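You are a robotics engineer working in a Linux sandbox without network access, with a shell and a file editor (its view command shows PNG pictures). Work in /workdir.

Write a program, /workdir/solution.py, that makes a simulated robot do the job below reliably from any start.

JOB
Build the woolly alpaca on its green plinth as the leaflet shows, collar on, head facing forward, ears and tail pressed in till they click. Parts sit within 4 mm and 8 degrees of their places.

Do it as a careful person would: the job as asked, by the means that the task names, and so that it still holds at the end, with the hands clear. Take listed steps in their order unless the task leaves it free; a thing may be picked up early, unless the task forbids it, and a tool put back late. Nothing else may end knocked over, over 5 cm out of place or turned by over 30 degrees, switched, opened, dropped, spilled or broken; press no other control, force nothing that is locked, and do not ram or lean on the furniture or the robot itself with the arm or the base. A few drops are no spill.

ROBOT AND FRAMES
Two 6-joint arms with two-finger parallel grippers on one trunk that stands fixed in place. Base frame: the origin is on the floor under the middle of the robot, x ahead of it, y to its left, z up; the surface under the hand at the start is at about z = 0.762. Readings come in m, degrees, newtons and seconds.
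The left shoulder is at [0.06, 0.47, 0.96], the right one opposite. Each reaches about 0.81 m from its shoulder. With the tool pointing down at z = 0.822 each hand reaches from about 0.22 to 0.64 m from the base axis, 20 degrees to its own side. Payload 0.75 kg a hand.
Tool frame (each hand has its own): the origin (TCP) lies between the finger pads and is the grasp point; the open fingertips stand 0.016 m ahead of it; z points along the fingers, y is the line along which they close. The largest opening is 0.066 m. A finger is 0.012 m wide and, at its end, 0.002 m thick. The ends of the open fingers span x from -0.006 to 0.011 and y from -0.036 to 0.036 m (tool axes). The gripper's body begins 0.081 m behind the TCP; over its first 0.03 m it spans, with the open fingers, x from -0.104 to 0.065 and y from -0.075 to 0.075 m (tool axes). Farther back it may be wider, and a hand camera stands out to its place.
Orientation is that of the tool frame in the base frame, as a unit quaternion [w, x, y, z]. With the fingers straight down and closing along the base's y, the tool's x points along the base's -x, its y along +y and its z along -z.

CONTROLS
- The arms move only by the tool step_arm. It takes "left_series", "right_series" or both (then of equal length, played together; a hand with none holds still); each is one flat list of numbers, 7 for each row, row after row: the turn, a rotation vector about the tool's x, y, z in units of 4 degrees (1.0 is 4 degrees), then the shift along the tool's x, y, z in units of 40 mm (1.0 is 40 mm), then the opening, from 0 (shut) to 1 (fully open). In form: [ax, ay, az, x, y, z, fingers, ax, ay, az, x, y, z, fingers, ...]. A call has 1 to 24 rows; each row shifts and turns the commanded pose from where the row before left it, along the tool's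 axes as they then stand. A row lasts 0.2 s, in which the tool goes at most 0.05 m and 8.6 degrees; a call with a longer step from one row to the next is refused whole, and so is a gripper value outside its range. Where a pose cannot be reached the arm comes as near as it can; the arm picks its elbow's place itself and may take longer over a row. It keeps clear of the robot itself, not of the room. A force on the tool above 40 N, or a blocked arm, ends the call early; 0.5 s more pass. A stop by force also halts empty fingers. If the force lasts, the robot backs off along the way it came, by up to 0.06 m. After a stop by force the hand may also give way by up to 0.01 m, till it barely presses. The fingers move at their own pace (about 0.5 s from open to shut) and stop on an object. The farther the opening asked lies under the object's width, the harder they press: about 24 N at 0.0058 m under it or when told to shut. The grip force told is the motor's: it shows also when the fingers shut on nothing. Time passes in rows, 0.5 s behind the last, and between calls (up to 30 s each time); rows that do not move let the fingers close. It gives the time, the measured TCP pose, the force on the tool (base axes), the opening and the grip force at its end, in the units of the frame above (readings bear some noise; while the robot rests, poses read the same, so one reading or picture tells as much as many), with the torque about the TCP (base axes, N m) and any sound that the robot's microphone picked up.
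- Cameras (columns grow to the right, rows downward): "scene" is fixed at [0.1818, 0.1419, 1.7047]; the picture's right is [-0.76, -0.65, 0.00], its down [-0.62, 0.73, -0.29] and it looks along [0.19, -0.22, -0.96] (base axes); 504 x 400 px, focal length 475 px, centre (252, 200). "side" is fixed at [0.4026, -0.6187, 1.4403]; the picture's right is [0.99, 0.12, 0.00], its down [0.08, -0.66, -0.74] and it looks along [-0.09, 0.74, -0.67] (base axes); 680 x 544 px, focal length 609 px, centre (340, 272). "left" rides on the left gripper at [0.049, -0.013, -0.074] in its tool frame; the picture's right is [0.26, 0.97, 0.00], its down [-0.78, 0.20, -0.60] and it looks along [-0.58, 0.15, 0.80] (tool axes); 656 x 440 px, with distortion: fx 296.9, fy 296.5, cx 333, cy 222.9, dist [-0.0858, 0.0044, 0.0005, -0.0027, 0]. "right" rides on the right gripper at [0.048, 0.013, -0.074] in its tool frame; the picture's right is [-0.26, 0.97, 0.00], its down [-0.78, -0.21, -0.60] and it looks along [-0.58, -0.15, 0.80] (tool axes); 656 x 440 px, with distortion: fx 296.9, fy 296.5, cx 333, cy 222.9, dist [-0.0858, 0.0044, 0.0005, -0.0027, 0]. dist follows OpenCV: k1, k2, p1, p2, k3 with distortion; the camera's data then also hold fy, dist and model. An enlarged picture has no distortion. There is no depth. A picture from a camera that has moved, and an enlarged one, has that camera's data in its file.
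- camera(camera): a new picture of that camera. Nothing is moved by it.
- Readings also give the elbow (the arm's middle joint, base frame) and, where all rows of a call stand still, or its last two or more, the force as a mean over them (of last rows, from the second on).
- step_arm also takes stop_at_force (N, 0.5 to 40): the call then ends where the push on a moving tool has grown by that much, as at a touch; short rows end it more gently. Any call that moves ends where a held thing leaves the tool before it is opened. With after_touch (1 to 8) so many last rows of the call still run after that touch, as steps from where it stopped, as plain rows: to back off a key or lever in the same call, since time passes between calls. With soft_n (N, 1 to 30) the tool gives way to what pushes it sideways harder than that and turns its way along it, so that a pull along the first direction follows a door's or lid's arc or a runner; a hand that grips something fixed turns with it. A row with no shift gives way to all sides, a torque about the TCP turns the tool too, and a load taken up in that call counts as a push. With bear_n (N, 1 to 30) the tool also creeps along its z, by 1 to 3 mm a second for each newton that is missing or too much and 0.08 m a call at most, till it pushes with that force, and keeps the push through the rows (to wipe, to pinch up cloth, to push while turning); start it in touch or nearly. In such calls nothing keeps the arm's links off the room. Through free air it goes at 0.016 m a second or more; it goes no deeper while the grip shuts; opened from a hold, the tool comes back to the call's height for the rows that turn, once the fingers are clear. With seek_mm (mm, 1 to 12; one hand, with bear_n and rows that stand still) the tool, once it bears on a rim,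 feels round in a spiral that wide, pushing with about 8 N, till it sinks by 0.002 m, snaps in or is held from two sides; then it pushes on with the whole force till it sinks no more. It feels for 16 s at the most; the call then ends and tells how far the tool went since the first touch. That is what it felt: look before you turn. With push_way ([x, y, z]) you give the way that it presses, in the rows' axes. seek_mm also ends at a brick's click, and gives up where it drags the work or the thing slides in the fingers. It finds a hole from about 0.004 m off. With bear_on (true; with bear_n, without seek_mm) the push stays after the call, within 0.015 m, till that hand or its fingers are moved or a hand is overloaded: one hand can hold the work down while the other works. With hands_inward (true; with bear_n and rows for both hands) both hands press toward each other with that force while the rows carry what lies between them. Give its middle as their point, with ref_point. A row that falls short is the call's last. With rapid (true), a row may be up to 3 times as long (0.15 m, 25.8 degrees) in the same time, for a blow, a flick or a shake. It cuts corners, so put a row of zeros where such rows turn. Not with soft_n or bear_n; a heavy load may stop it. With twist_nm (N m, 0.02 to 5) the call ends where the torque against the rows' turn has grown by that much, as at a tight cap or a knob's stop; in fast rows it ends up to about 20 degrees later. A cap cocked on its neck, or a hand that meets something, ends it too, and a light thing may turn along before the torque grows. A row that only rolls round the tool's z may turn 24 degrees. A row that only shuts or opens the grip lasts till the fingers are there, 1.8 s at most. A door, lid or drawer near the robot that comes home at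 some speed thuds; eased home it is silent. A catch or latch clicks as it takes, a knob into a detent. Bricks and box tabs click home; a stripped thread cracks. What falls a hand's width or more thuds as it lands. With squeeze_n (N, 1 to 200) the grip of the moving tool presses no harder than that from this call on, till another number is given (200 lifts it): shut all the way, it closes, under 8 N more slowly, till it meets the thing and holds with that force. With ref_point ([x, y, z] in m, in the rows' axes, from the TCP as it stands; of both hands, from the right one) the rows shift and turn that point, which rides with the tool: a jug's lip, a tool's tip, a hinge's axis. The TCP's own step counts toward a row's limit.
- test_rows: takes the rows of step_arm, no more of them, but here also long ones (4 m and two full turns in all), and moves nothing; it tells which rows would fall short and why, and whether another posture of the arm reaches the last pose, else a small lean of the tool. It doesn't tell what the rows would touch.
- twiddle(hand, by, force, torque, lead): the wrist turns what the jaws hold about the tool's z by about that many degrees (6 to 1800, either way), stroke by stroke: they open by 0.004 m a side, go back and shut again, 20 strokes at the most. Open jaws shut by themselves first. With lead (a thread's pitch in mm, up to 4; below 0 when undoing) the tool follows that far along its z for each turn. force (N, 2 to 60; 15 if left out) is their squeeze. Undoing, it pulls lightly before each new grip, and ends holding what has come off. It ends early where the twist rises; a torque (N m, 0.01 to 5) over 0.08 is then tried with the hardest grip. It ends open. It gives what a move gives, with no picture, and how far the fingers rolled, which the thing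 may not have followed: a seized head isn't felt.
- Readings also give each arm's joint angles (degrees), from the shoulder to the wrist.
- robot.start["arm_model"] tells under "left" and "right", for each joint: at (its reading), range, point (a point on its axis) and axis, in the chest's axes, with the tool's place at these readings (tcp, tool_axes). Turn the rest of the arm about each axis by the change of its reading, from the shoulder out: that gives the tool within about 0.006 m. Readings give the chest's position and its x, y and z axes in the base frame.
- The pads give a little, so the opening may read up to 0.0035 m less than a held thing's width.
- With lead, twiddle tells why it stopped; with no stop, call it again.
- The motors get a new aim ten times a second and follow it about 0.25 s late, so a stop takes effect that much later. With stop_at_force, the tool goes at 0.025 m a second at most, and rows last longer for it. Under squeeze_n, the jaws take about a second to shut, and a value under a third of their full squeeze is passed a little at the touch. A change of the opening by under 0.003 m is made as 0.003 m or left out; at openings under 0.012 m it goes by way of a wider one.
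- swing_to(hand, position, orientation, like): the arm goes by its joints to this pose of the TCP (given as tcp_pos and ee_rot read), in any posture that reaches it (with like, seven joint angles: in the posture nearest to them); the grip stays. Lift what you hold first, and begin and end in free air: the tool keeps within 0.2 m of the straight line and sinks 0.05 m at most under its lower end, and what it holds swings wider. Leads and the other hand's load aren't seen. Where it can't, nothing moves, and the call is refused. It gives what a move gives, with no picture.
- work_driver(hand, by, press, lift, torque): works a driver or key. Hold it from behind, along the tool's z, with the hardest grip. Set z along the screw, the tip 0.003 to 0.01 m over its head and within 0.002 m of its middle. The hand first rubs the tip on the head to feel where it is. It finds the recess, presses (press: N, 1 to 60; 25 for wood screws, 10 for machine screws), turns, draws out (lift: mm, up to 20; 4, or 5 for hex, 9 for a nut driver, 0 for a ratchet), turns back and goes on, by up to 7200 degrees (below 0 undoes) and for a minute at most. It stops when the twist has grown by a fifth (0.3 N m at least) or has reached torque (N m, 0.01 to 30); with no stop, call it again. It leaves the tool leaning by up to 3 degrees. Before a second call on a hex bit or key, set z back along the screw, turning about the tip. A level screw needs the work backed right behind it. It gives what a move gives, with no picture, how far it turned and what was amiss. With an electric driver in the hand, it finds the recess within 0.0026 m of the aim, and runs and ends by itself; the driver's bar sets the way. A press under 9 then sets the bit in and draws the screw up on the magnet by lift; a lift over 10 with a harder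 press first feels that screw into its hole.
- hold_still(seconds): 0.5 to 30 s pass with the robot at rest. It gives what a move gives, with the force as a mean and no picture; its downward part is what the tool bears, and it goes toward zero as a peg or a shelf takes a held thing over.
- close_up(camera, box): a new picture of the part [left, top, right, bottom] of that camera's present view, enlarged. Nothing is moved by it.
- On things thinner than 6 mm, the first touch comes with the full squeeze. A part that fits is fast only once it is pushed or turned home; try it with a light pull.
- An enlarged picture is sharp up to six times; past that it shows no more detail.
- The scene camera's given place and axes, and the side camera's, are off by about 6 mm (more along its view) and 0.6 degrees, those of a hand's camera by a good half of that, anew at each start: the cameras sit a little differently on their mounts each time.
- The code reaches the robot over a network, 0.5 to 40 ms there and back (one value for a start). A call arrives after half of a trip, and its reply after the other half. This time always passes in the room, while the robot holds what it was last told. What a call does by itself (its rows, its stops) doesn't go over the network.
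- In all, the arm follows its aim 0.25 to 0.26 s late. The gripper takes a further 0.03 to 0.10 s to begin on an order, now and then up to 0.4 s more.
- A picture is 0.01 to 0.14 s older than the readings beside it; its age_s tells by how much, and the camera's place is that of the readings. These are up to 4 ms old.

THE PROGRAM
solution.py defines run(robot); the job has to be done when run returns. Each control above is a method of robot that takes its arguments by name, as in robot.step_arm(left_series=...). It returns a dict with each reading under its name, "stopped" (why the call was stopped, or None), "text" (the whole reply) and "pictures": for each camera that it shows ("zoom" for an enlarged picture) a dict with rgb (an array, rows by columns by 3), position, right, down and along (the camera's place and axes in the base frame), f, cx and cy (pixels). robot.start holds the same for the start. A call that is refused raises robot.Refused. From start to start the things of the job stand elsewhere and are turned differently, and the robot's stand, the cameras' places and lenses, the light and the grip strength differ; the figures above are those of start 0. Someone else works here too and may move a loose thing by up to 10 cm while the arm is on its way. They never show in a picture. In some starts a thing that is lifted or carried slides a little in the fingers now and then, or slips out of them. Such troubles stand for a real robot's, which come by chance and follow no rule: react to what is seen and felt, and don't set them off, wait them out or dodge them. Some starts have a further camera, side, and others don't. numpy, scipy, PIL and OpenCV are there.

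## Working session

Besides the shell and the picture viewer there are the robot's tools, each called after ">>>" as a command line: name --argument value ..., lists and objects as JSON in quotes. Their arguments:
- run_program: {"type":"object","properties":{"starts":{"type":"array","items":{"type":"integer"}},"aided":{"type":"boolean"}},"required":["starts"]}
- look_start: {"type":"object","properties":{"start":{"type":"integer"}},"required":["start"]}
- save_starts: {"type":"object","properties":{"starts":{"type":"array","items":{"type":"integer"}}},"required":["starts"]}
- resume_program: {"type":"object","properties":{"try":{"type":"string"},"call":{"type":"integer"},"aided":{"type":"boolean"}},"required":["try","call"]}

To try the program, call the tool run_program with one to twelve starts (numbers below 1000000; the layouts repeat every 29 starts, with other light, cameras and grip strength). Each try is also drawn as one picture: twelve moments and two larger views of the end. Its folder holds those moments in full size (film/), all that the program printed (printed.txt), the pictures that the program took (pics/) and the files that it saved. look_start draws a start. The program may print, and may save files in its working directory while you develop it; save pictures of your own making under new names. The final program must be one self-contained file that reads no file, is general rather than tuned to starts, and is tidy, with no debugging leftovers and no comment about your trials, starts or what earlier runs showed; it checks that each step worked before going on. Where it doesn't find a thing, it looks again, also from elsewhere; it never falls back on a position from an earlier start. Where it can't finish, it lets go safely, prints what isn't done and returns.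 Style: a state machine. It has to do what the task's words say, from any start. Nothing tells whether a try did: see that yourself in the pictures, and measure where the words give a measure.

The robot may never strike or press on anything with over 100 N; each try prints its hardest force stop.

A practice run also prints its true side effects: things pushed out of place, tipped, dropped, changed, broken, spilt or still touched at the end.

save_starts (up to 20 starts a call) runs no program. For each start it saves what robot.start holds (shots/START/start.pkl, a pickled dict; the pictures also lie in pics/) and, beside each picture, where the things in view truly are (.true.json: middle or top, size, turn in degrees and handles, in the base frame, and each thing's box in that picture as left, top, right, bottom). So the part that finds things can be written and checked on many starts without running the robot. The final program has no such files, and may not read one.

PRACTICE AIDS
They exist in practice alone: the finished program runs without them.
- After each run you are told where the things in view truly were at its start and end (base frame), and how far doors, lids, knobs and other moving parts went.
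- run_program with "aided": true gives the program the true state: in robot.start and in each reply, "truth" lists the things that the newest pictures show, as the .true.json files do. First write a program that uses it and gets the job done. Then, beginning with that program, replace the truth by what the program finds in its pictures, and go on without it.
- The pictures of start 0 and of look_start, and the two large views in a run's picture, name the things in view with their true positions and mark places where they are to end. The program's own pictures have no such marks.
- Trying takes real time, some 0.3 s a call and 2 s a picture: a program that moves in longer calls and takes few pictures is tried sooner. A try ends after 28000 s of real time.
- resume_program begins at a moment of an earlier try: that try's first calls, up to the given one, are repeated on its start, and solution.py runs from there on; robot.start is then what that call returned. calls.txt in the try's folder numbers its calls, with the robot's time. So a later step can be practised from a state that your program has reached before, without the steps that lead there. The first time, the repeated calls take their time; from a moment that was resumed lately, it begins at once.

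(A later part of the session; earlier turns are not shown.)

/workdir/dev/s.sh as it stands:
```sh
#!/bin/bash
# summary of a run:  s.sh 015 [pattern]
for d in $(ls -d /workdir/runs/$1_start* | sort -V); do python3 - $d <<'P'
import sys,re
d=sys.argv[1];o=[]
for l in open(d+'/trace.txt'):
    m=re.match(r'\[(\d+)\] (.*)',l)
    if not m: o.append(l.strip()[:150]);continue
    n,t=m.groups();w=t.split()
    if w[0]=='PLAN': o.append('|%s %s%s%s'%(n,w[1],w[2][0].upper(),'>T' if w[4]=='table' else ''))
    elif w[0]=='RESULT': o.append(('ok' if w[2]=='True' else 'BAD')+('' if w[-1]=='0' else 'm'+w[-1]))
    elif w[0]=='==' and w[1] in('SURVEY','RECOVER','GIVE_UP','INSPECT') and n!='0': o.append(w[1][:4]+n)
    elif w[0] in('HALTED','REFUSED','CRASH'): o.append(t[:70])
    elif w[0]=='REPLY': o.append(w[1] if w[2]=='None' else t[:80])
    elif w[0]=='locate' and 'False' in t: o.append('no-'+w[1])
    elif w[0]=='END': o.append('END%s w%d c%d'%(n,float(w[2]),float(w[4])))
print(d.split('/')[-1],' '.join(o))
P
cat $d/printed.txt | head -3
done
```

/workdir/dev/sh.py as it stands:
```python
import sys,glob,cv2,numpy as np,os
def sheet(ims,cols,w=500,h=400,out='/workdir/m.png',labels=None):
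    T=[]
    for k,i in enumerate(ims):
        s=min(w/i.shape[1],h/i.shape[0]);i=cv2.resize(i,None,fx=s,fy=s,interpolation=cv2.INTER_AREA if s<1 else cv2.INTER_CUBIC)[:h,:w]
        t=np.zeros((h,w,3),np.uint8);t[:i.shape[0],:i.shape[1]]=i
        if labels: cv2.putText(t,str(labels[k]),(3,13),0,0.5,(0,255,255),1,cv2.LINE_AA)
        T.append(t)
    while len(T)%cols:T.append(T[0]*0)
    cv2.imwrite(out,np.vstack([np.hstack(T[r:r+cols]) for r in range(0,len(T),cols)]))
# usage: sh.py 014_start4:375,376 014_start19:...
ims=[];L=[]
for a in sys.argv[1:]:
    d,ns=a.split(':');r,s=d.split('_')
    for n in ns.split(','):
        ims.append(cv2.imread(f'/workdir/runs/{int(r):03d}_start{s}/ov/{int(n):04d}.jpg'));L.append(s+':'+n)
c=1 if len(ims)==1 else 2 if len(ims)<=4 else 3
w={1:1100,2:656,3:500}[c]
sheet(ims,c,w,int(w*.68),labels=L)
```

>>> run_program --starts '[0,1,2,3,5,6,7,8]' --aided true

```text
start 0: the program ran to its end; ended at 605 s after 704 calls; force stops 0; side effects: none; picture: runs/015_start0/film.png
truly, at the start (base frame, m): alpaca plinth middle [0.477, -0.003, 0.773], turned 60.0 degrees; alpaca leg middle [0.386, 0.215, 0.811], turned -77.0 degrees; alpaca leg middle [0.439, 0.226, 0.811], turned -77.0 degrees; alpaca leg middle [0.397, 0.168, 0.811], turned -77.0 degrees; alpaca leg middle [0.449, 0.179, 0.811], turned -77.0 degrees; alpaca body middle [0.285, 0.059, 0.786], turned -97.0 degrees; alpaca neck middle [0.358, -0.072, 0.803], turned -38.0 degrees; beaded collar middle [0.285, -0.128, 0.767], turned -108.0 degrees; alpaca head middle [0.358, 0.003, 0.778], turned -96.0 degrees; alpaca ear middle [0.296, -0.168, 0.768], turned 88.0 degrees; alpaca ear middle [0.249, -0.227, 0.768], turned -142.0 degrees; pompom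 tail middle [0.47, -0.128, 0.771], turned 178.0 degrees; leg rack middle [0.418, 0.197, 0.774], turned -77.0 degrees; parts rack middle [0.423, -0.18, 0.774], turned -97.0 degrees; woolly alpaca leaflet middle [0.713, 0.028, 0.895], turned -82.0 degrees; folder middle [0.345, 0.479, 0.81], turned -88.0 degrees
truly, at the end (base frame, m): alpaca plinth middle [0.477, -0.002, 0.773], turned 61.0 degrees; alpaca leg middle [0.485, 0.039, 0.809], turned 138.0 degrees; alpaca leg middle [0.446, -0.031, 0.809], turned 147.0 degrees; alpaca leg middle [0.469, -0.043, 0.809], turned 138.0 degrees; alpaca leg middle [0.508, 0.026, 0.809], turned 166.0 degrees; alpaca body middle [0.477, -0.002, 0.86], turned -119.0 degrees; alpaca neck middle [0.458, -0.037, 0.91], turned -29.0 degrees; beaded collar middle [0.458, -0.037, 0.887], turned 89.0 degrees; alpaca head middle [0.452, -0.047, 0.954], turned -119.0 degrees; alpaca ear middle [0.296, -0.168, 0.768], turned 88.0 degrees; alpaca ear middle [0.467, -0.039, 0.98], turned -145.0 degrees; pompom tail middle [0.5, 0.038, 0.89], turned 144.0 degrees; folder middle [0.345, 0.479, 0.81], turned -88.0 degrees; folder middle [0.345, 0.483, 0.8], turned -93.0 degrees; folder middle [0.345, 0.501, 0.79], turned -85.0 degrees; folder middle [0.345, 0.491, 0.778], turned -92.0 degrees
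Not done: ear

start 1: the program ran to its end; ended at 565 s after 702 calls; force stops 0; side effects: none; picture: runs/015_start1/film.png
truly, at the start (base frame, m): alpaca plinth middle [0.435, 0.07, 0.773], turned 139.0 degrees; alpaca leg middle [0.415, 0.256, 0.811], turned -101.0 degrees; alpaca leg middle [0.468, 0.246, 0.811], turned -101.0 degrees; alpaca leg middle [0.406, 0.209, 0.811], turned -101.0 degrees; alpaca leg middle [0.459, 0.199, 0.811], turned -101.0 degrees; alpaca body middle [0.299, 0.234, 0.786], turned 58.0 degrees; alpaca neck middle [0.385, -0.084, 0.803], turned 153.0 degrees; beaded collar middle [0.264, 0.108, 0.767], turned 146.0 degrees; alpaca head middle [0.267, -0.013, 0.778], turned 31.0 degrees; alpaca ear middle [0.339, -0.086, 0.768], turned 11.0 degrees; alpaca ear middle [0.535, -0.154, 0.768], turned 81.0 degrees; pompom tail middle [0.377, -0.144, 0.771], turned -109.0 degrees; parts rack middle [0.446, -0.153, 0.774], turned -90.0 degrees; leg rack middle [0.437, 0.228, 0.774], turned -101.0 degrees; woolly alpaca leaflet middle [0.637, 0.098, 0.895], turned -89.0 degrees
truly, at the end (base frame, m): alpaca plinth middle [0.434, 0.07, 0.773], turned 139.0 degrees; alpaca leg middle [0.396, 0.086, 0.809], turned -131.0 degrees; alpaca leg middle [0.473, 0.054, 0.809], turned 19.0 degrees; alpaca leg middle [0.412, 0.106, 0.809], turned -11.0 degrees; alpaca leg middle [0.456, 0.034, 0.809], turned 109.0 degrees; alpaca body middle [0.434, 0.07, 0.86], turned -41.0 degrees; alpaca neck middle [0.465, 0.043, 0.91], turned 139.0 degrees; beaded collar middle [0.465, 0.043, 0.887], turned -61.0 degrees; alpaca head middle [0.473, 0.036, 0.954], turned -41.0 degrees; alpaca ear middle [0.339, -0.086,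 0.768], turned 11.0 degrees; alpaca ear middle [0.468, 0.052, 0.98], turned -142.0 degrees; pompom tail middle [0.399, 0.1, 0.89], turned 165.0 degrees; folder middle [0.345, 0.529, 0.81], turned -88.0 degrees; folder middle [0.345, 0.533, 0.8], turned -93.0 degrees; folder middle [0.345, 0.551, 0.79], turned -85.0 degrees; folder middle [0.345, 0.541, 0.778], turned -92.0 degrees
Not done: ear

start 2: the program ran to its end; ended at 536 s after 620 calls; force stops 0; side effects: none; picture: runs/015_start2/film.png
truly, at the start (base frame, m): alpaca plinth middle [0.428, -0.023, 0.773], turned -94.0 degrees; alpaca leg middle [0.462, 0.182, 0.811], turned -94.0 degrees; alpaca leg middle [0.516, 0.178, 0.811], turned -94.0 degrees; alpaca leg middle [0.459, 0.134, 0.811], turned -94.0 degrees; alpaca leg middle [0.513, 0.13, 0.811], turned -94.0 degrees; alpaca body middle [0.286, 0.132, 0.786], turned 115.0 degrees; alpaca neck middle [0.272, -0.141, 0.803], turned 107.0 degrees; beaded collar middle [0.325, -0.087, 0.767], turned -176.0 degrees; alpaca head middle [0.536, -0.198, 0.778], turned -174.0 degrees; alpaca ear middle [0.479, -0.137, 0.768], turned -64.0 degrees; alpaca ear middle [0.54, 0.029, 0.768], turned -18.0 degrees; pompom tail middle [0.322, -0.192, 0.771], turned 132.0 degrees; parts rack middle [0.415, -0.2, 0.774], turned -90.0 degrees; leg rack middle [0.488, 0.156, 0.774], turned -94.0 degrees; folder middle [0.345, 0.479, 0.81], turned -88.0 degrees; woolly alpaca leaflet middle [0.683, -0.006, 0.895], turned -91.0 degrees
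truly, at the end (base frame, m): alpaca plinth middle [0.429, -0.023, 0.773], turned -94.0 degrees; alpaca leg middle [0.419, 0.017, 0.809], turned 131.0 degrees; alpaca leg middle [0.413, -0.063, 0.809], turned -108.0 degrees; alpaca leg middle [0.439, -0.064, 0.809], turned 145.0 degrees; alpaca leg middle [0.445, 0.016, 0.809], turned -108.0 degrees; alpaca body middle [0.429, -0.023, 0.86], turned 86.0 degrees; alpaca neck middle [0.431, 0.017, 0.91], turned -4.0 degrees; beaded collar middle [0.431, 0.017, 0.887], turned -177.0 degrees; alpaca head middle [0.534, -0.098, 0.778], turned 30.0 degrees; alpaca ear middle [0.475, -0.119, 0.768], turned -91.0 degrees; alpaca ear middle [0.54, 0.029, 0.768], turned -18.0 degrees; pompom tail middle [0.426, -0.069, 0.89], turned -135.0 degrees; folder middle [0.345, 0.479, 0.81], turned -88.0 degrees; folder middle [0.345, 0.483, 0.8], turned -93.0 degrees; folder middle [0.345, 0.501, 0.79], turned -85.0 degrees; folder middle [0.345, 0.491, 0.778], turned -92.0 degrees
Not done: head, ear

start 3: the program ran to its end; ended at 588 s after 599 calls; force stops 0; side effects: none; picture: runs/015_start3/film.png
truly, at the start (base frame, m): alpaca plinth middle [0.438, 0.026, 0.773], turned 178.0 degrees; alpaca leg middle [0.478, 0.213, 0.811], turned -119.0 degrees; alpaca leg middle [0.525, 0.187, 0.811], turned -119.0 degrees; alpaca leg middle [0.454, 0.171, 0.811], turned -119.0 degrees; alpaca leg middle [0.502, 0.145, 0.811], turned -119.0 degrees; alpaca body middle [0.274, 0.139, 0.786], turned 60.0 degrees; alpaca neck middle [0.313, -0.061, 0.803], turned -171.0 degrees; beaded collar middle [0.26, -0.072, 0.767], turned -157.0 degrees; alpaca head middle [0.514, -0.159, 0.778], turned 66.0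 degrees; alpaca ear middle [0.42, -0.102, 0.768], turned -148.0 degrees; alpaca ear middle [0.371, -0.094, 0.768], turned -2.0 degrees; pompom tail middle [0.239, 0.025, 0.771], turned -126.0 degrees; parts rack middle [0.415, -0.2, 0.774], turned -90.0 degrees; leg rack middle [0.49, 0.179, 0.774], turned -119.0 degrees; folder middle [0.345, 0.479, 0.81], turned -88.0 degrees; folder middle [0.345, 0.483, 0.8], turned -93.0 degrees
truly, at the end (base frame, m): alpaca plinth middle [0.439, 0.026, 0.773], turned 177.0 degrees; alpaca leg middle [0.4, 0.041, 0.809], turned -165.0 degrees; alpaca leg middle [0.478, 0.011, 0.809], turned -124.0 degrees; alpaca leg middle [0.398, 0.015, 0.809], turned -150.0 degrees; alpaca leg middle [0.48, 0.037, 0.809], turned -139.0 degrees; alpaca body middle [0.439, 0.026, 0.86], turned 177.0 degrees; alpaca neck middle [0.399, 0.029, 0.91], turned 87.0 degrees; beaded collar middle [0.399, 0.029, 0.887], turned -86.0 degrees; alpaca head middle [0.387, 0.029, 0.954], turned 177.0 degrees; alpaca ear middle [0.402, 0.019, 0.98], turned -130.0 degrees; alpaca ear middle [0.403, 0.038, 0.98], turned -129.0 degrees; pompom tail middle [0.485, 0.024, 0.89], turned 174.0 degrees; folder middle [0.345, 0.479, 0.81], turned -88.0 degrees; folder middle [0.345, 0.483, 0.8], turned -93.0 degrees; folder middle [0.345, 0.501, 0.79], turned -85.0 degrees; folder middle [0.345, 0.491, 0.778], turned -92.0 degrees

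start 5: the program ran to its end; ended at 532 s after 282 calls; force stops 0; side effects: none; picture: runs/015_start5/film.png
truly, at the start (base frame, m): alpaca plinth middle [0.474, -0.029, 0.773], turned 43.0 degrees; alpaca leg middle [0.374, 0.197, 0.811], turned -92.0 degrees; alpaca leg middle [0.428, 0.195, 0.811], turned -92.0 degrees; alpaca leg middle [0.372, 0.149, 0.811], turned -92.0 degrees; alpaca leg middle [0.426, 0.147, 0.811], turned -92.0 degrees; alpaca body middle [0.26, -0.07, 0.786], turned 93.0 degrees; alpaca neck middle [0.289, 0.024, 0.803], turned -89.0 degrees; beaded collar middle [0.356, -0.03, 0.767], turned -91.0 degrees; alpaca head middle [0.327, -0.106, 0.778], turned 103.0 degrees; alpaca ear middle [0.489, 0.15, 0.768], turned 66.0 degrees; alpaca ear middle [0.537, -0.159, 0.768], turned -174.0 degrees; pompom tail middle [0.359, -0.209, 0.771], turned -122.0 degrees; parts rack middle [0.43, -0.213, 0.774], turned -93.0 degrees; leg rack middle [0.4, 0.172, 0.774], turned -92.0 degrees; folder middle [0.345, 0.479, 0.81], turned -88.0 degrees; folder middle [0.345, 0.483, 0.8], turned -93.0 degrees
truly, at the end (base frame, m): alpaca plinth middle [0.474, -0.029, 0.773], turned 43.0 degrees; alpaca leg middle [0.374, 0.197, 0.811], turned -92.0 degrees; alpaca leg middle [0.428, 0.195, 0.811], turned -92.0 degrees; alpaca leg middle [0.372, 0.149, 0.811], turned -92.0 degrees; alpaca leg middle [0.426, 0.147, 0.811], turned -92.0 degrees; alpaca body middle [0.26, -0.07, 0.786], turned 93.0 degrees; alpaca neck middle [0.289, 0.024, 0.803], turned -89.0 degrees; beaded collar middle [0.356, -0.03, 0.767], turned -91.0 degrees; alpaca head middle [0.327, -0.106, 0.778], turned 103.0 degrees; alpaca ear middle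 [0.489, 0.15, 0.768], turned 66.0 degrees; alpaca ear middle [0.537, -0.159, 0.768], turned -174.0 degrees; pompom tail middle [0.359, -0.209, 0.771], turned -122.0 degrees; folder middle [0.345, 0.479, 0.81], turned -88.0 degrees; folder middle [0.345, 0.483, 0.8], turned -93.0 degrees; folder middle [0.345, 0.501, 0.79], turned -85.0 degrees; folder middle [0.345, 0.491, 0.778], turned -92.0 degrees
Not done: leg, body, tail, neck, collar, head, ear

start 6: the program ran to its end; ended at 532 s after 699 calls; force stops 0; side effects: none; picture: runs/015_start6/film.png
truly, at the start (base frame, m): alpaca plinth middle [0.479, -0.081, 0.773], turned 0.0 degrees; alpaca leg middle [0.405, 0.153, 0.811], turned -76.0 degrees; alpaca leg middle [0.457, 0.166, 0.811], turned -76.0 degrees; alpaca leg middle [0.417, 0.106, 0.811], turned -76.0 degrees; alpaca leg middle [0.469, 0.12, 0.811], turned -76.0 degrees; alpaca body middle [0.292, 0.071, 0.786], turned -84.0 degrees; alpaca neck middle [0.339, -0.158, 0.803], turned -156.0 degrees; beaded collar middle [0.566, -0.174, 0.767], turned 51.0 degrees; alpaca head middle [0.276, -0.233, 0.778], turned 79.0 degrees; alpaca ear middle [0.4, -0.207, 0.768], turned 12.0 degrees; alpaca ear middle [0.465, -0.252, 0.768], turned 59.0 degrees; pompom tail middle [0.527, 0.009, 0.771], turned -24.0 degrees; leg rack middle [0.437, 0.136, 0.774], turned -76.0 degrees; parts rack middle [0.398, -0.265, 0.774], turned -92.0 degrees; folder middle [0.345, 0.429, 0.81], turned -88.0 degrees; folder middle [0.345, 0.433, 0.8], turned -93.0 degrees
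truly, at the end (base frame, m): alpaca plinth middle [0.48, -0.082, 0.773], turned 0.0 degrees; alpaca leg middle [0.44, -0.095, 0.809], turned 45.0 degrees; alpaca leg middle [0.52, -0.069, 0.809], turned 18.0 degrees; alpaca leg middle [0.52, -0.095, 0.809], turned -75.0 degrees; alpaca leg middle [0.44, -0.069, 0.809], turned 3.0 degrees; alpaca body middle [0.48, -0.082, 0.86], turned -180.0 degrees; alpaca neck middle [0.439, -0.082, 0.91], turned -179.0 degrees; beaded collar middle [0.439, -0.082, 0.887], turned 49.0 degrees; alpaca head middle [0.428, -0.082, 0.954], turned -179.0 degrees; alpaca ear middle [0.4, -0.207, 0.768], turned 12.0 degrees; alpaca ear middle [0.443, -0.091, 0.98], turned -150.0 degrees; pompom tail middle [0.525, -0.082, 0.89], turned 112.0 degrees; folder middle [0.345, 0.429, 0.81], turned -88.0 degrees; folder middle [0.345, 0.433, 0.8], turned -93.0 degrees; folder middle [0.345, 0.451, 0.79], turned -85.0 degrees; folder middle [0.345, 0.441, 0.778], turned -92.0 degrees
Not done: ear

start 7: the program ran to its end; ended at 538 s after 245 calls; force stops 0; side effects: none; picture: runs/015_start7/film.png
truly, at the start (base frame, m): alpaca plinth middle [0.433, 0.013, 0.773], turned -91.0 degrees; alpaca leg middle [0.442, 0.235, 0.811], turned -120.0 degrees; alpaca leg middle [0.489, 0.208, 0.811], turned -120.0 degrees; alpaca leg middle [0.418, 0.193, 0.811], turned -120.0 degrees; alpaca leg middle [0.465, 0.166, 0.811], turned -120.0 degrees; alpaca body middle [0.281, 0.087, 0.786], turned -114.0 degrees; alpaca neck middle [0.508, -0.036, 0.803], turned -100.0 degrees; beaded collar middle [0.5, -0.115, 0.767], turned -9.0 degrees; alpaca head middle [0.345, -0.064, 0.778], turned 172.0 degrees; alpaca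 ear middle [0.327, -0.146, 0.768], turned 45.0 degrees; alpaca ear middle [0.328, -0.239, 0.768], turned -143.0 degrees; pompom tail middle [0.345, -0.195, 0.776], turned -168.0 degrees; parts rack middle [0.415, -0.2, 0.774], turned -90.0 degrees; leg rack middle [0.454, 0.2, 0.774], turned -120.0 degrees; woolly alpaca leaflet middle [0.695, -0.044, 0.895], turned -77.0 degrees; folder middle [0.345, 0.479, 0.81], turned -88.0 degrees
truly, at the end (base frame, m): alpaca plinth middle [0.433, 0.013, 0.773], turned -91.0 degrees; alpaca leg middle [0.442, 0.235, 0.811], turned -120.0 degrees; alpaca leg middle [0.489, 0.208, 0.811], turned -120.0 degrees; alpaca leg middle [0.418, 0.193, 0.811], turned -120.0 degrees; alpaca leg middle [0.465, 0.166, 0.811], turned -120.0 degrees; alpaca body middle [0.281, 0.087, 0.786], turned -114.0 degrees; alpaca neck middle [0.508, -0.036, 0.803], turned -100.0 degrees; beaded collar middle [0.5, -0.115, 0.767], turned -9.0 degrees; alpaca head middle [0.345, -0.064, 0.778], turned 172.0 degrees; alpaca ear middle [0.327, -0.146, 0.768], turned 45.0 degrees; alpaca ear middle [0.328, -0.239, 0.768], turned -143.0 degrees; pompom tail middle [0.345, -0.195, 0.776], turned -168.0 degrees; folder middle [0.345, 0.479, 0.81], turned -88.0 degrees; folder middle [0.345, 0.483, 0.8], turned -93.0 degrees; folder middle [0.345, 0.501, 0.79], turned -85.0 degrees; folder middle [0.345, 0.491, 0.778], turned -92.0 degrees
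Not done: leg, body, tail, neck, collar, head, ear

start 8: the program ran to its end; ended at 844 s after 303 calls; force stops 0; side effects: none; picture: runs/015_start8/film.png
truly, at the start (base frame, m): alpaca plinth middle [0.491, -0.076, 0.773], turned -87.0 degrees; alpaca leg middle [0.372, 0.163, 0.811], turned -96.0 degrees; alpaca leg middle [0.425, 0.158, 0.811], turned -96.0 degrees; alpaca leg middle [0.367, 0.115, 0.811], turned -96.0 degrees; alpaca leg middle [0.421, 0.11, 0.811], turned -96.0 degrees; alpaca body middle [0.358, -0.026, 0.786], turned -102.0 degrees; alpaca neck middle [0.413, -0.13, 0.803], turned -16.0 degrees; beaded collar middle [0.619, -0.221, 0.767], turned -90.0 degrees; alpaca head middle [0.596, -0.028, 0.778], turned -36.0 degrees; alpaca ear middle [0.547, -0.206, 0.768], turned -41.0 degrees; alpaca ear middle [0.307, -0.257, 0.768], turned -152.0 degrees; pompom tail middle [0.343, -0.274, 0.771], turned -92.0 degrees; leg rack middle [0.396, 0.136, 0.774], turned -96.0 degrees; parts rack middle [0.465, -0.25, 0.774], turned -90.0 degrees; folder middle [0.395, 0.429, 0.81], turned -88.0 degrees; folder middle [0.395, 0.433, 0.8], turned -93.0 degrees
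truly, at the end (base frame, m): alpaca plinth middle [0.491, -0.076, 0.773], turned -87.0 degrees; alpaca leg middle [0.366, 0.149, 0.811], turned -63.0 degrees; alpaca leg middle [0.418, 0.161, 0.811], turned -63.0 degrees; alpaca leg middle [0.376, 0.102, 0.811], turned -92.0 degrees; alpaca leg middle [0.429, 0.115, 0.811], turned -66.0 degrees; alpaca body middle [0.358, -0.026, 0.786], turned -102.0 degrees; alpaca neck middle [0.413, -0.13, 0.803], turned -16.0 degrees; beaded collar middle [0.619, -0.221, 0.767], turned -90.0 degrees; alpaca head middle [0.596, -0.028, 0.778], turned -36.0 degrees; alpaca ear middle [0.547, -0.206, 0.768], turned -41.0 degrees; alpaca ear middle [0.307, -0.257, 0.768], turned -152.0 degrees; pompom tail middle [0.343, -0.274, 0.771], turned -92.0 degrees; folder middle [0.385, 0.447, 0.81], turned -90.0 degrees; paste tub lid middle [0.41, 0.702, 0.908], turned -90.0 degrees; folder middle [0.394, 0.436, 0.8], turned -93.0 degrees; folder middle [0.394, 0.453, 0.79], turned -85.0 degrees
Not done: leg, body, tail, neck, collar, head, ear
```

```bash
cd /workdir; dev/s.sh 015
```

```text
015_start0 |41 legL ok |84 legL ok |133 legL ok |176 legL ok |224 bodyR ok |266 tailR>T |299 tailL snap ok |345 neckL ok |388 collarR ok |432 headL>T |459 headR ok |499 earR snap ok SURV546 SURV561 SURV574 SURV587 SURV600 SURV613 SURV626 SURV639 SURV652 SURV665 SURV678 SURV691 GIVE704 END704 w962 c82
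Not done: ear
015_start1 |37 legL ok |83 legL ok |139 legL ok |180 legL ok |233 bodyL ok |270 tailR>T |298 tailL snap ok |343 neckL ok |386 collarL ok |435 headL |458 headL ok |491 earR snap ok SURV544 SURV559 SURV572 SURV585 SURV598 SURV611 SURV624 SURV637 SURV650 SURV663 SURV676 SURV689 GIVE702 END702 w945 c76
Not done: ear
015_start2 |41 legL ok |83 legL ok |128 legL ok |175 legL ok |225 bodyL ok |264 tailR snap ok |309 neckR ok |354 collarL ok |401 headR>T |430 headR>T |458 headR>T |488 earR>T SURV517 |532 earR>T SURV535 SURV550 SURV564 SURV578 SURV592 SURV606 GIVE620 END620 w854 c78
Not done: head, ear
015_start3 |42 legL ok |82 legL ok |130 legL okm1 |191 legL ok |234 bodyL ok |271 tailR snap okm1 |341 neckR ok |389 collarL ok |433 headR>T |459 headR ok |499 earR snap ok |544 earR snap ok INSP592 END599 w934 c68
015_start5 |42 legL no-leg SURV46 |62 legL no-leg SURV66 |82 legL no-leg SURV86 |102 legL no-leg SURV106 |122 legL no-leg SURV126 |142 legL no-leg SURV146 |162 legL no-leg SURV166 |182 legL no-leg SURV186 |202 legL no-leg SURV206 |222 legL no-leg SURV226 |242 legL no-leg SURV246 |262 legL no-leg SURV266 GIVE282 END282 w975 c326
Not done: leg, body, tail, neck, collar, head, ear
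015_start6 |38 legR ok |83 legL ok |135 legL ok |181 legL ok |230 bodyR ok |272 tailL RECO279 SURV282 |298 tailL snap ok |352 neckL ok |397 collarR ok |442 headR ok |482 earR snap ok SURV529 SURV545 SURV559 SURV573 SURV587 SURV601 SURV615 SURV629 SURV643 SURV657 SURV671 SURV685 GIVE699 END699 w943 c84
Not done: ear
015_start7 |41 legL no-leg SURV44 |58 legL no-leg SURV61 |75 legL no-leg SURV78 |92 legL no-leg SURV95 |109 legL no-leg SURV112 |126 legL no-leg SURV129 |143 legL no-leg SURV146 |160 legL no-leg SURV163 |177 legL no-leg SURV180 |194 legL no-leg SURV197 |211 legL no-leg SURV214 |228 legL no-leg SURV231 GIVE245 END245 w1015 c369
Not done: leg, body, tail, neck, collar, head, ear
015_start8 |35 legR HALTED something is in the way RECO41 SURV47 |61 legR no-leg SURV64 no-leg |80 legR no-leg SURV84 no-leg no-leg no-leg no-leg no-leg no-leg no-leg no-leg no-leg no-leg no-leg no-leg no-leg no-leg no-leg no-leg no-leg no-leg no-leg |116 legR no-leg SURV119 no-leg no-leg no-leg no-leg no-leg no-leg no-leg no-leg no-leg no-leg no-leg no-leg no-leg no-leg no-leg no-leg no-leg no-leg no-leg no-leg no-leg no-leg no-leg no-leg no-leg no-leg no-leg no-leg no-leg no-leg no-leg no-leg no-leg no-leg no-leg no-leg no-leg no-leg no-leg no-leg no-leg no-leg no-leg SURV152 no-leg no-leg no-leg no-leg no-leg no-leg no-leg no-leg no-leg no-leg no-leg no-leg no-leg no-leg no-leg no-leg no-leg no-leg no-leg no-leg no-leg no-leg no-leg no-leg no-leg no-leg no-leg no-leg no-leg no-leg |185 legL no-leg no-leg no-leg no-leg SURV190 no-leg no-leg no-leg no-leg no-leg no-leg no-leg no-leg no-leg no-leg no-leg no-leg no-leg no-leg no-leg no-leg no-leg no-leg no-leg no-leg no-leg no-leg no-leg no-leg no-leg no-leg no-leg no-leg no-leg no-leg no-leg no-leg no-leg no-leg no-leg no-leg no-leg no-leg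 no-leg no-leg SURV223 no-leg no-leg no-leg no-leg SURV238 no-leg no-leg no-leg no-leg SURV251 no-leg no-leg no-leg no-leg SURV264 no-leg no-leg no-leg no-leg SURV277 no-leg no-leg no-leg no-leg SURV290 no-leg no-leg no-leg no-leg GIVE303 END303 w1502 c635
Not done: leg, body, tail, neck, collar, head, ear
```

```bash
cd /workdir; for s in 5 7 8; do echo == $s; awk -F'[][]' '$2<=47' runs/015_start$s/trace.txt | grep -v "locate.*True" | cut -c1-170; done; python3 dev/sh.py 15_5:44 15_7:43 15_8:37,63
```

```text
== 5
[0] == SURVEY
[16] study [16]  0.0s
[16] study [16] *plinth=0.93 *body=0.89 *leg rack=0.85 *parts rack=0.90 *head=0.93 *collar=0.86 *neck=0.84 *tail=0.76 *ear=0.76 *ear=0.75 [ 0.  -0.   0.1  0.3 -1.5  0.1] 
[17] travel left [56. 25. 65.  5. 79. -4.] err [ 0.2 -0.2  0.8 -0.3 -0.2  0.2] 0.0s
[19] travel left [ 66.  50.  27. -15. 101. -47.] err [-0.1  1.2 -2.  -0.   1.  -0.2] 0.0s
[20] study [20]  0.1s
[21] travel left [ 46.  15. 102.  27.  42. -76.] err [ 0.3  0.3 -0.8 -0.6  0.4  0.6] 0.0s
[22] study [22]  0.0s
[23] travel left [ 56.  16. 101.  14.  36.  21.] err [-0.1  0.2  0.2  0.2 -0.2 -0.1] 0.0s
[24] study [24]  0.0s
[25] travel left [48. 36. 56. 20. 79. 60.] err [ 0.   0.3 -0.4  0.1 -0.  -0.3] 0.0s
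[26] study [26]  0.0s
[27] travel left [55. 46. 40.  6. 90.  6.] err [-0.1  0.1 -0.4  0.1  0.2  0.3] 0.0s
[28] study [28]  0.0s
[30] travel right [49.  7. 91.  5. 71. -5.] err [-0.5  0.2 -0.2  0.3  0.3 -0.3] 0.0s
[32] travel right [39. 19. 82. 24. 74. 33.] err [ 0.3  0.1 -0.1  0.2  0.2 -0.2] 0.0s
[34] travel right [ 65.  -3. 128. -27.  26.  77.] err [ 0.  -0.   0.1  0.5 -0.2 -0.2] 0.0s
[36] travel right [ 51.   4. 113.   2.  39. -39.] err [ 0.1 -0.1  0.3 -0.2 -0.3 -0.1] 0.0s
[37] study [37] ear=0.54 0.1s
[38] travel right [ 63.  25.  72. -17.  82. -58.] err [-0.   0.   0.  -0.  -0.1 -0. ] 0.0s
[39] study [39]  0.1s
[40] travel right [ 52.  26.  74.   3.  77. -10.] err [ 0.1  0.2 -0.2 -0.2  0.3  0.1] 0.0s
[41] study [41]  0.0s
[42] == CHOOSE
[42] PLAN leg left to leg [-40. -13.  22.] tilt 38 open 36 w 14 0.8s
[42] == REACH
[44] travel left [  31.   52.   50.   15.  112. -150.] err [-0.   0.3 -0.6 -0.   0.2  0.2] 0.0s
[45] study [45]  [0. 0. 0. 0. 0. 0.] 0.0s
[46] locate leg rack 1 0.00 False [405. 169. 762.] tilt 0
[46] == SURVEY
== 7
[0] == SURVEY
[15] study [15]  0.0s
[15] study [15] *plinth=0.97 *body=0.92 *leg rack=0.96 *parts rack=0.82 *head=0.93 *collar=0.90 *neck=0.85 *tail=0.81 *ear=0.76 *ear=0.73 [ 0.1  0.1 -0.7  2.  -1.6  0.6] 
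[16] travel left [52. 12. 84.  5. 73. -5.] err [-0.3 -0.4  0.8  0.1  0.1  0. ] 0.0s
[17] study [17] plinth=0.08 body=0.37 leg rack=0.22 head=0.19 neck=0.35 leg=0.15 leg=0.01 leg=0.06 leg=0.15 0.2s
[18] travel left [ 65.  33.  59. -17.  86. -44.] err [ 0.2  0.3  0.  -0.2 -0.1  0.2] 0.0s
[19] study [19]  0.0s
[20] travel left [ 41.   8. 112.  27.  38. -81.] err [ 0.3  0.1 -0.  -0.5 -0.5  0.5] 0.0s
[21] study [21]  0.0s
[22] travel left [ 51.   9. 112.  14.  32.  17.] err [ 0.  -0.  -0.   0.2 -0.2 -0.2] 0.0s
[23] study [23]  0.0s
[24] travel left [43. 26. 75. 20. 71. 52.] err [-0.2 -0.   0.2  0.2 -0.1 -0.4] 0.0s
[25] study [25]  0.0s
[26] travel left [52. 34. 64.  5. 79.  1.] err [ 0.   0.  -0.1  0.1  0.2  0.1] 0.0s
[27] study [27]  0.0s
[29] travel right [53. 16. 79.  5. 74. -5.] err [-0.4  0.1  0.3  0.  -0.1  0.1] 0.0s
[31] travel right [44. 29. 66. 20. 78. 36.] err [ 0.   0.5 -0.5  0.3  0.  -0.1] 0.0s
[33] travel right [ 67.   4. 119. -27.  25.  73.] err [-0.2  0.5 -0.5  0.2  0.  -0.1] 0.0s
[35] travel right [ 55.  12. 102.  -1.  40. -38.] err [-0.1  0.1 -0.1 -0.2 -0.   0.1] 0.0s
[36] study [36]  0.1s
[37] travel right [ 66.  39.  49. -19.  89. -62.] err [ 0.   0.2 -0.3 -0.2 -0.  -0.2] 0.0s
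[38] study [38]  0.0s
[39] travel right [56. 37. 55. -0. 83. -9.] err [ 0.   0.2 -0.4 -0.1  0.4 -0. ] 0.0s
[40] study [40]  0.1s
[41] == CHOOSE
[41] PLAN leg left to leg [-40. -13.  22.] tilt 30 open 36 w 14 1.2s
[41] == REACH
[42] travel left [  23.   50.   52.   21.   97. -131.] err [-0.1  0.4 -0.8  0.1  0.4  0.4] 0.0s
[43] study [43]  [0. 0. 0. 0. 0. 0.] 0.0s
[44] locate leg rack 1 0.00 False [453. 201. 762.] tilt 0
[44] == SURVEY
== 8
[0] == SURVEY
[15] study [15]  0.0s
[15] study [15] *plinth=0.91 *body=0.91 *leg rack=0.96 *parts rack=0.79 *head=0.94 *collar=0.84 *neck=0.85 *tail=0.69 *ear=0.69 *ear=0.73 [-0.1  0.3 -0.1  0.7  0.7 -0.3] 
[16] travel left [50. 35. 48.  5. 86. -3.] err [ 0.1  0.3  0.  -0.2  0.  -0.1] 0.0s
[18] travel left [ 41.  22.  90.  21.  45. -71.] err [-0.  -0.1  0.3 -0.  -0.   0.1] 0.0s
[20] travel left [51. 23. 88. 10. 41. 25.] err [-0.2  0.1 -0.   0.5 -0.6 -0.8] 0.0s
[23] travel right [43. 17. 76.  5. 75. -5.] err [ 0.1  0.1  0.4 -0.2 -0.2  0.1] 0.0s
[24] study [24] plinth=0.21 body=0.39 leg rack=0.06 parts rack=0.07 head=0.36 collar=0.14 neck=0.14 ear=0.13 leg=0.52 0.2s
[25] travel right [33. 31. 64. 25. 80. 37.] err [-0.1 -0.   0.1  0.1 -0.1 -0.4] 0.0s
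[27] travel right [ 57.   6. 118. -24.  24.  75.] err [-0.1  0.   0.1  0.5 -0.1 -0.3] 0.0s
[29] travel right [ 44.  12. 104.   3.  40. -38.] err [ 0.1 -0.1  0.1 -0.5  0.   0.3] 0.0s
[30] study [30] plinth=0.04 body=0.11 leg rack=0.15 head=0.09 neck=0.23 leg=0.37 leg=0.16 leg=0.11 leg=0.17 0.1s
[31] travel right [ 54.  36.  56. -16.  87. -60.] err [-0.2 -0.1  0.2  0.1 -0.3  0.1] 0.0s
[32] study [32] plinth=0.14 body=0.13 leg rack=0.17 head=0.07 neck=0.04 leg=0.21 leg=0.12 leg=0.05 leg=0.11 0.1s
[33] travel right [45. 37. 56.  4. 83. -8.] err [ 0.1  0.2  0.1 -0.3  0.2  0.1] 0.0s
[34] study [34] plinth=0.06 body=0.21 leg rack=0.08 parts rack=0.04 head=0.09 collar=0.09 ear=0.10 leg=0.19 leg=0.11 0.1s
[35] == CHOOSE
[35] PLAN leg right to leg [-40. -13.  22.] tilt 30 open 36 w 14 1.0s
[35] == REACH
[36] travel right [62. 48. 56. -5. 45. 15.] err [-0.1  0.1 -0.1 -0.1  0.2  0.1] 0.1s
[37] study [37] leg rack=0.08 leg=0.32 leg=0.11 *leg=0.60 leg=0.09 [-1.8  5.9  6.9 -7.7  5.  -4.9] 0.3s
[38]   n None [ 0.3 10.5  0. ] -> [ -3.1  -4.  -13.3  -1.8   0.8   0.3] F [-1. -3.  7.]
[39]   n None [ -3.1  -4.  -12. ] -> [ 2.   4.3 13.9  1.3 -0.7 -0.3] F [-1. -2. -0.]
[40]   n None [  2.    4.3 -12. ] -> [ 0.2 -1.8 -7.3 -0.4  0.2  0.1] F [3. 7. 1.]
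[41]   n None [ 0.2 -1.8 -8.1] -> [ 0.6 -0.2 -7.2 -0.2  0.2  0.2] F [-2. -4. -1.]
[41] HALTED something is in the way
[41] == RECOVER
[42]   n 0 [0. 0. 6.] -> [ 1.   1.4  4.6  0.4 -0.2  0.1] F [-0.  1. -2.]
[43]   n 0 [1.  1.4 6. ] -> [ 0.5  1.8  3.7  0.5 -0.3  0.2] F [-2. -6.  1.]
[44]   n 0 [0.5 1.8 6. ] -> [ 1.4  1.5  7.2  0.4 -0.3 -0.2] F [ 2.  4. -1.]
[45]   n 0 [1.4 1.5 6. ] -> [ 1.3  2.1  3.7  0.6 -0.3  0. ] F [-3. -5.  0.]
[46]   n 0 [1.3 2.1 6. ] -> [ 1.4  2.2  4.4  0.6 -0.4  0. ] F [-4. -6. -0.]
[47] == SURVEY[ WARN:0@0.018] global loadsave.cpp:275 findDecoder imread_('/workdir/runs/015_start5/ov/0044.jpg'): can't open/read file: check file path/integrity
Traceback (most recent call last):
  File "/workdir/dev/sh.py", line 19, in <module>
    sheet(ims,c,w,int(w*.68),labels=L)
    ~~~~~^^^^^^^^^^^^^^^^^^^^^^^^^^^^^
  File "/workdir/dev/sh.py", line 5, in sheet
    s=min(w/i.shape[1],h/i.shape[0]);i=cv2.resize(i,None,fx=s,fy=s,interpolation=cv2.INTER_AREA if s<1 else cv2.INTER_CUBIC)[:h,:w]
            ^^^^^^^
AttributeError: 'NoneType' object has no attribute 'shape'
```

View /workdir/m.png

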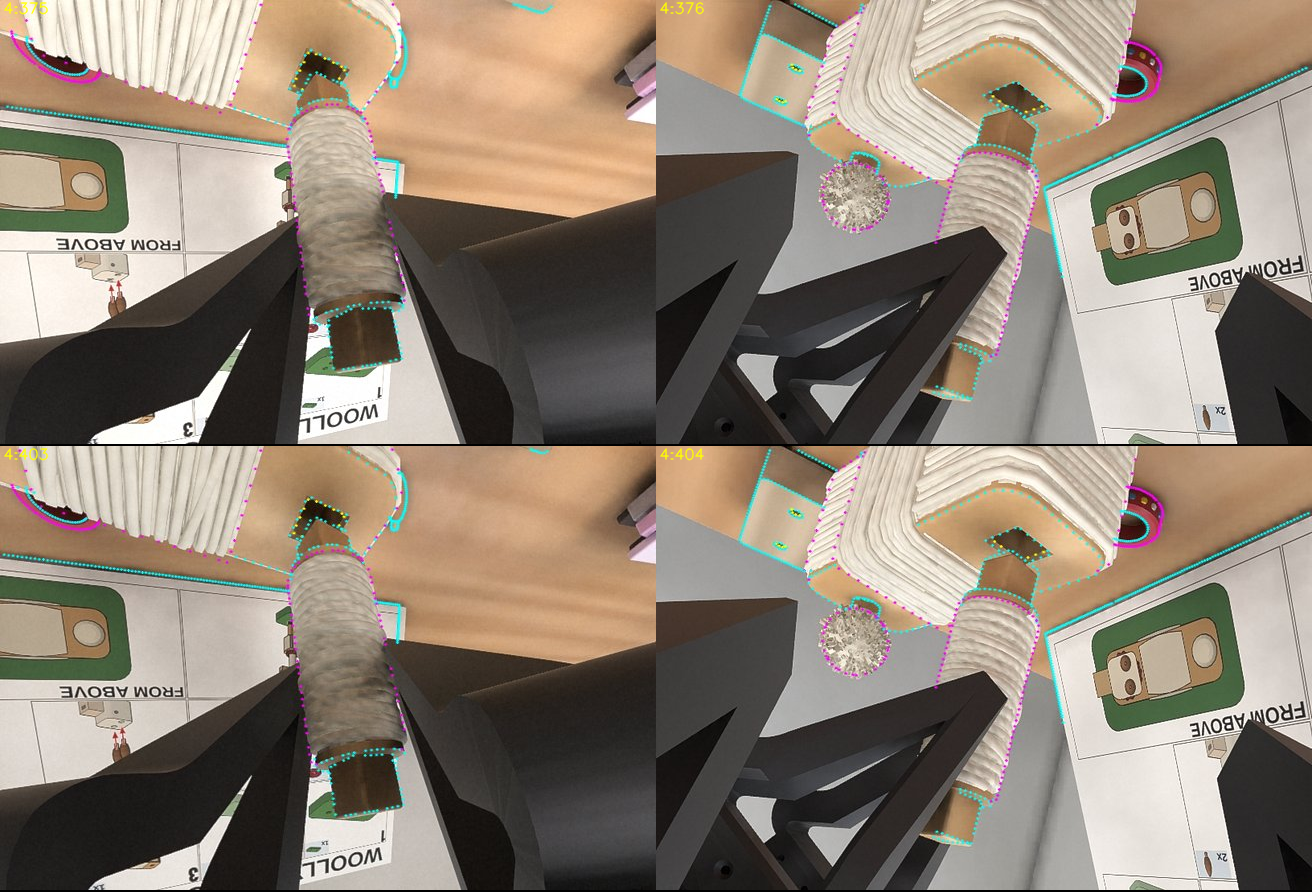

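```bash
cd /workdir; sed -i 's/^ims=\[\];L=\[\]/ims=[];L=[]\nif os.path.exists("\/workdir\/m.png"): os.remove("\/workdir\/m.png")/' dev/sh.py; python3 dev/sh.py 15_5:45 15_7:43,17 15_8:24,30,37
```

```text
(no output)
```

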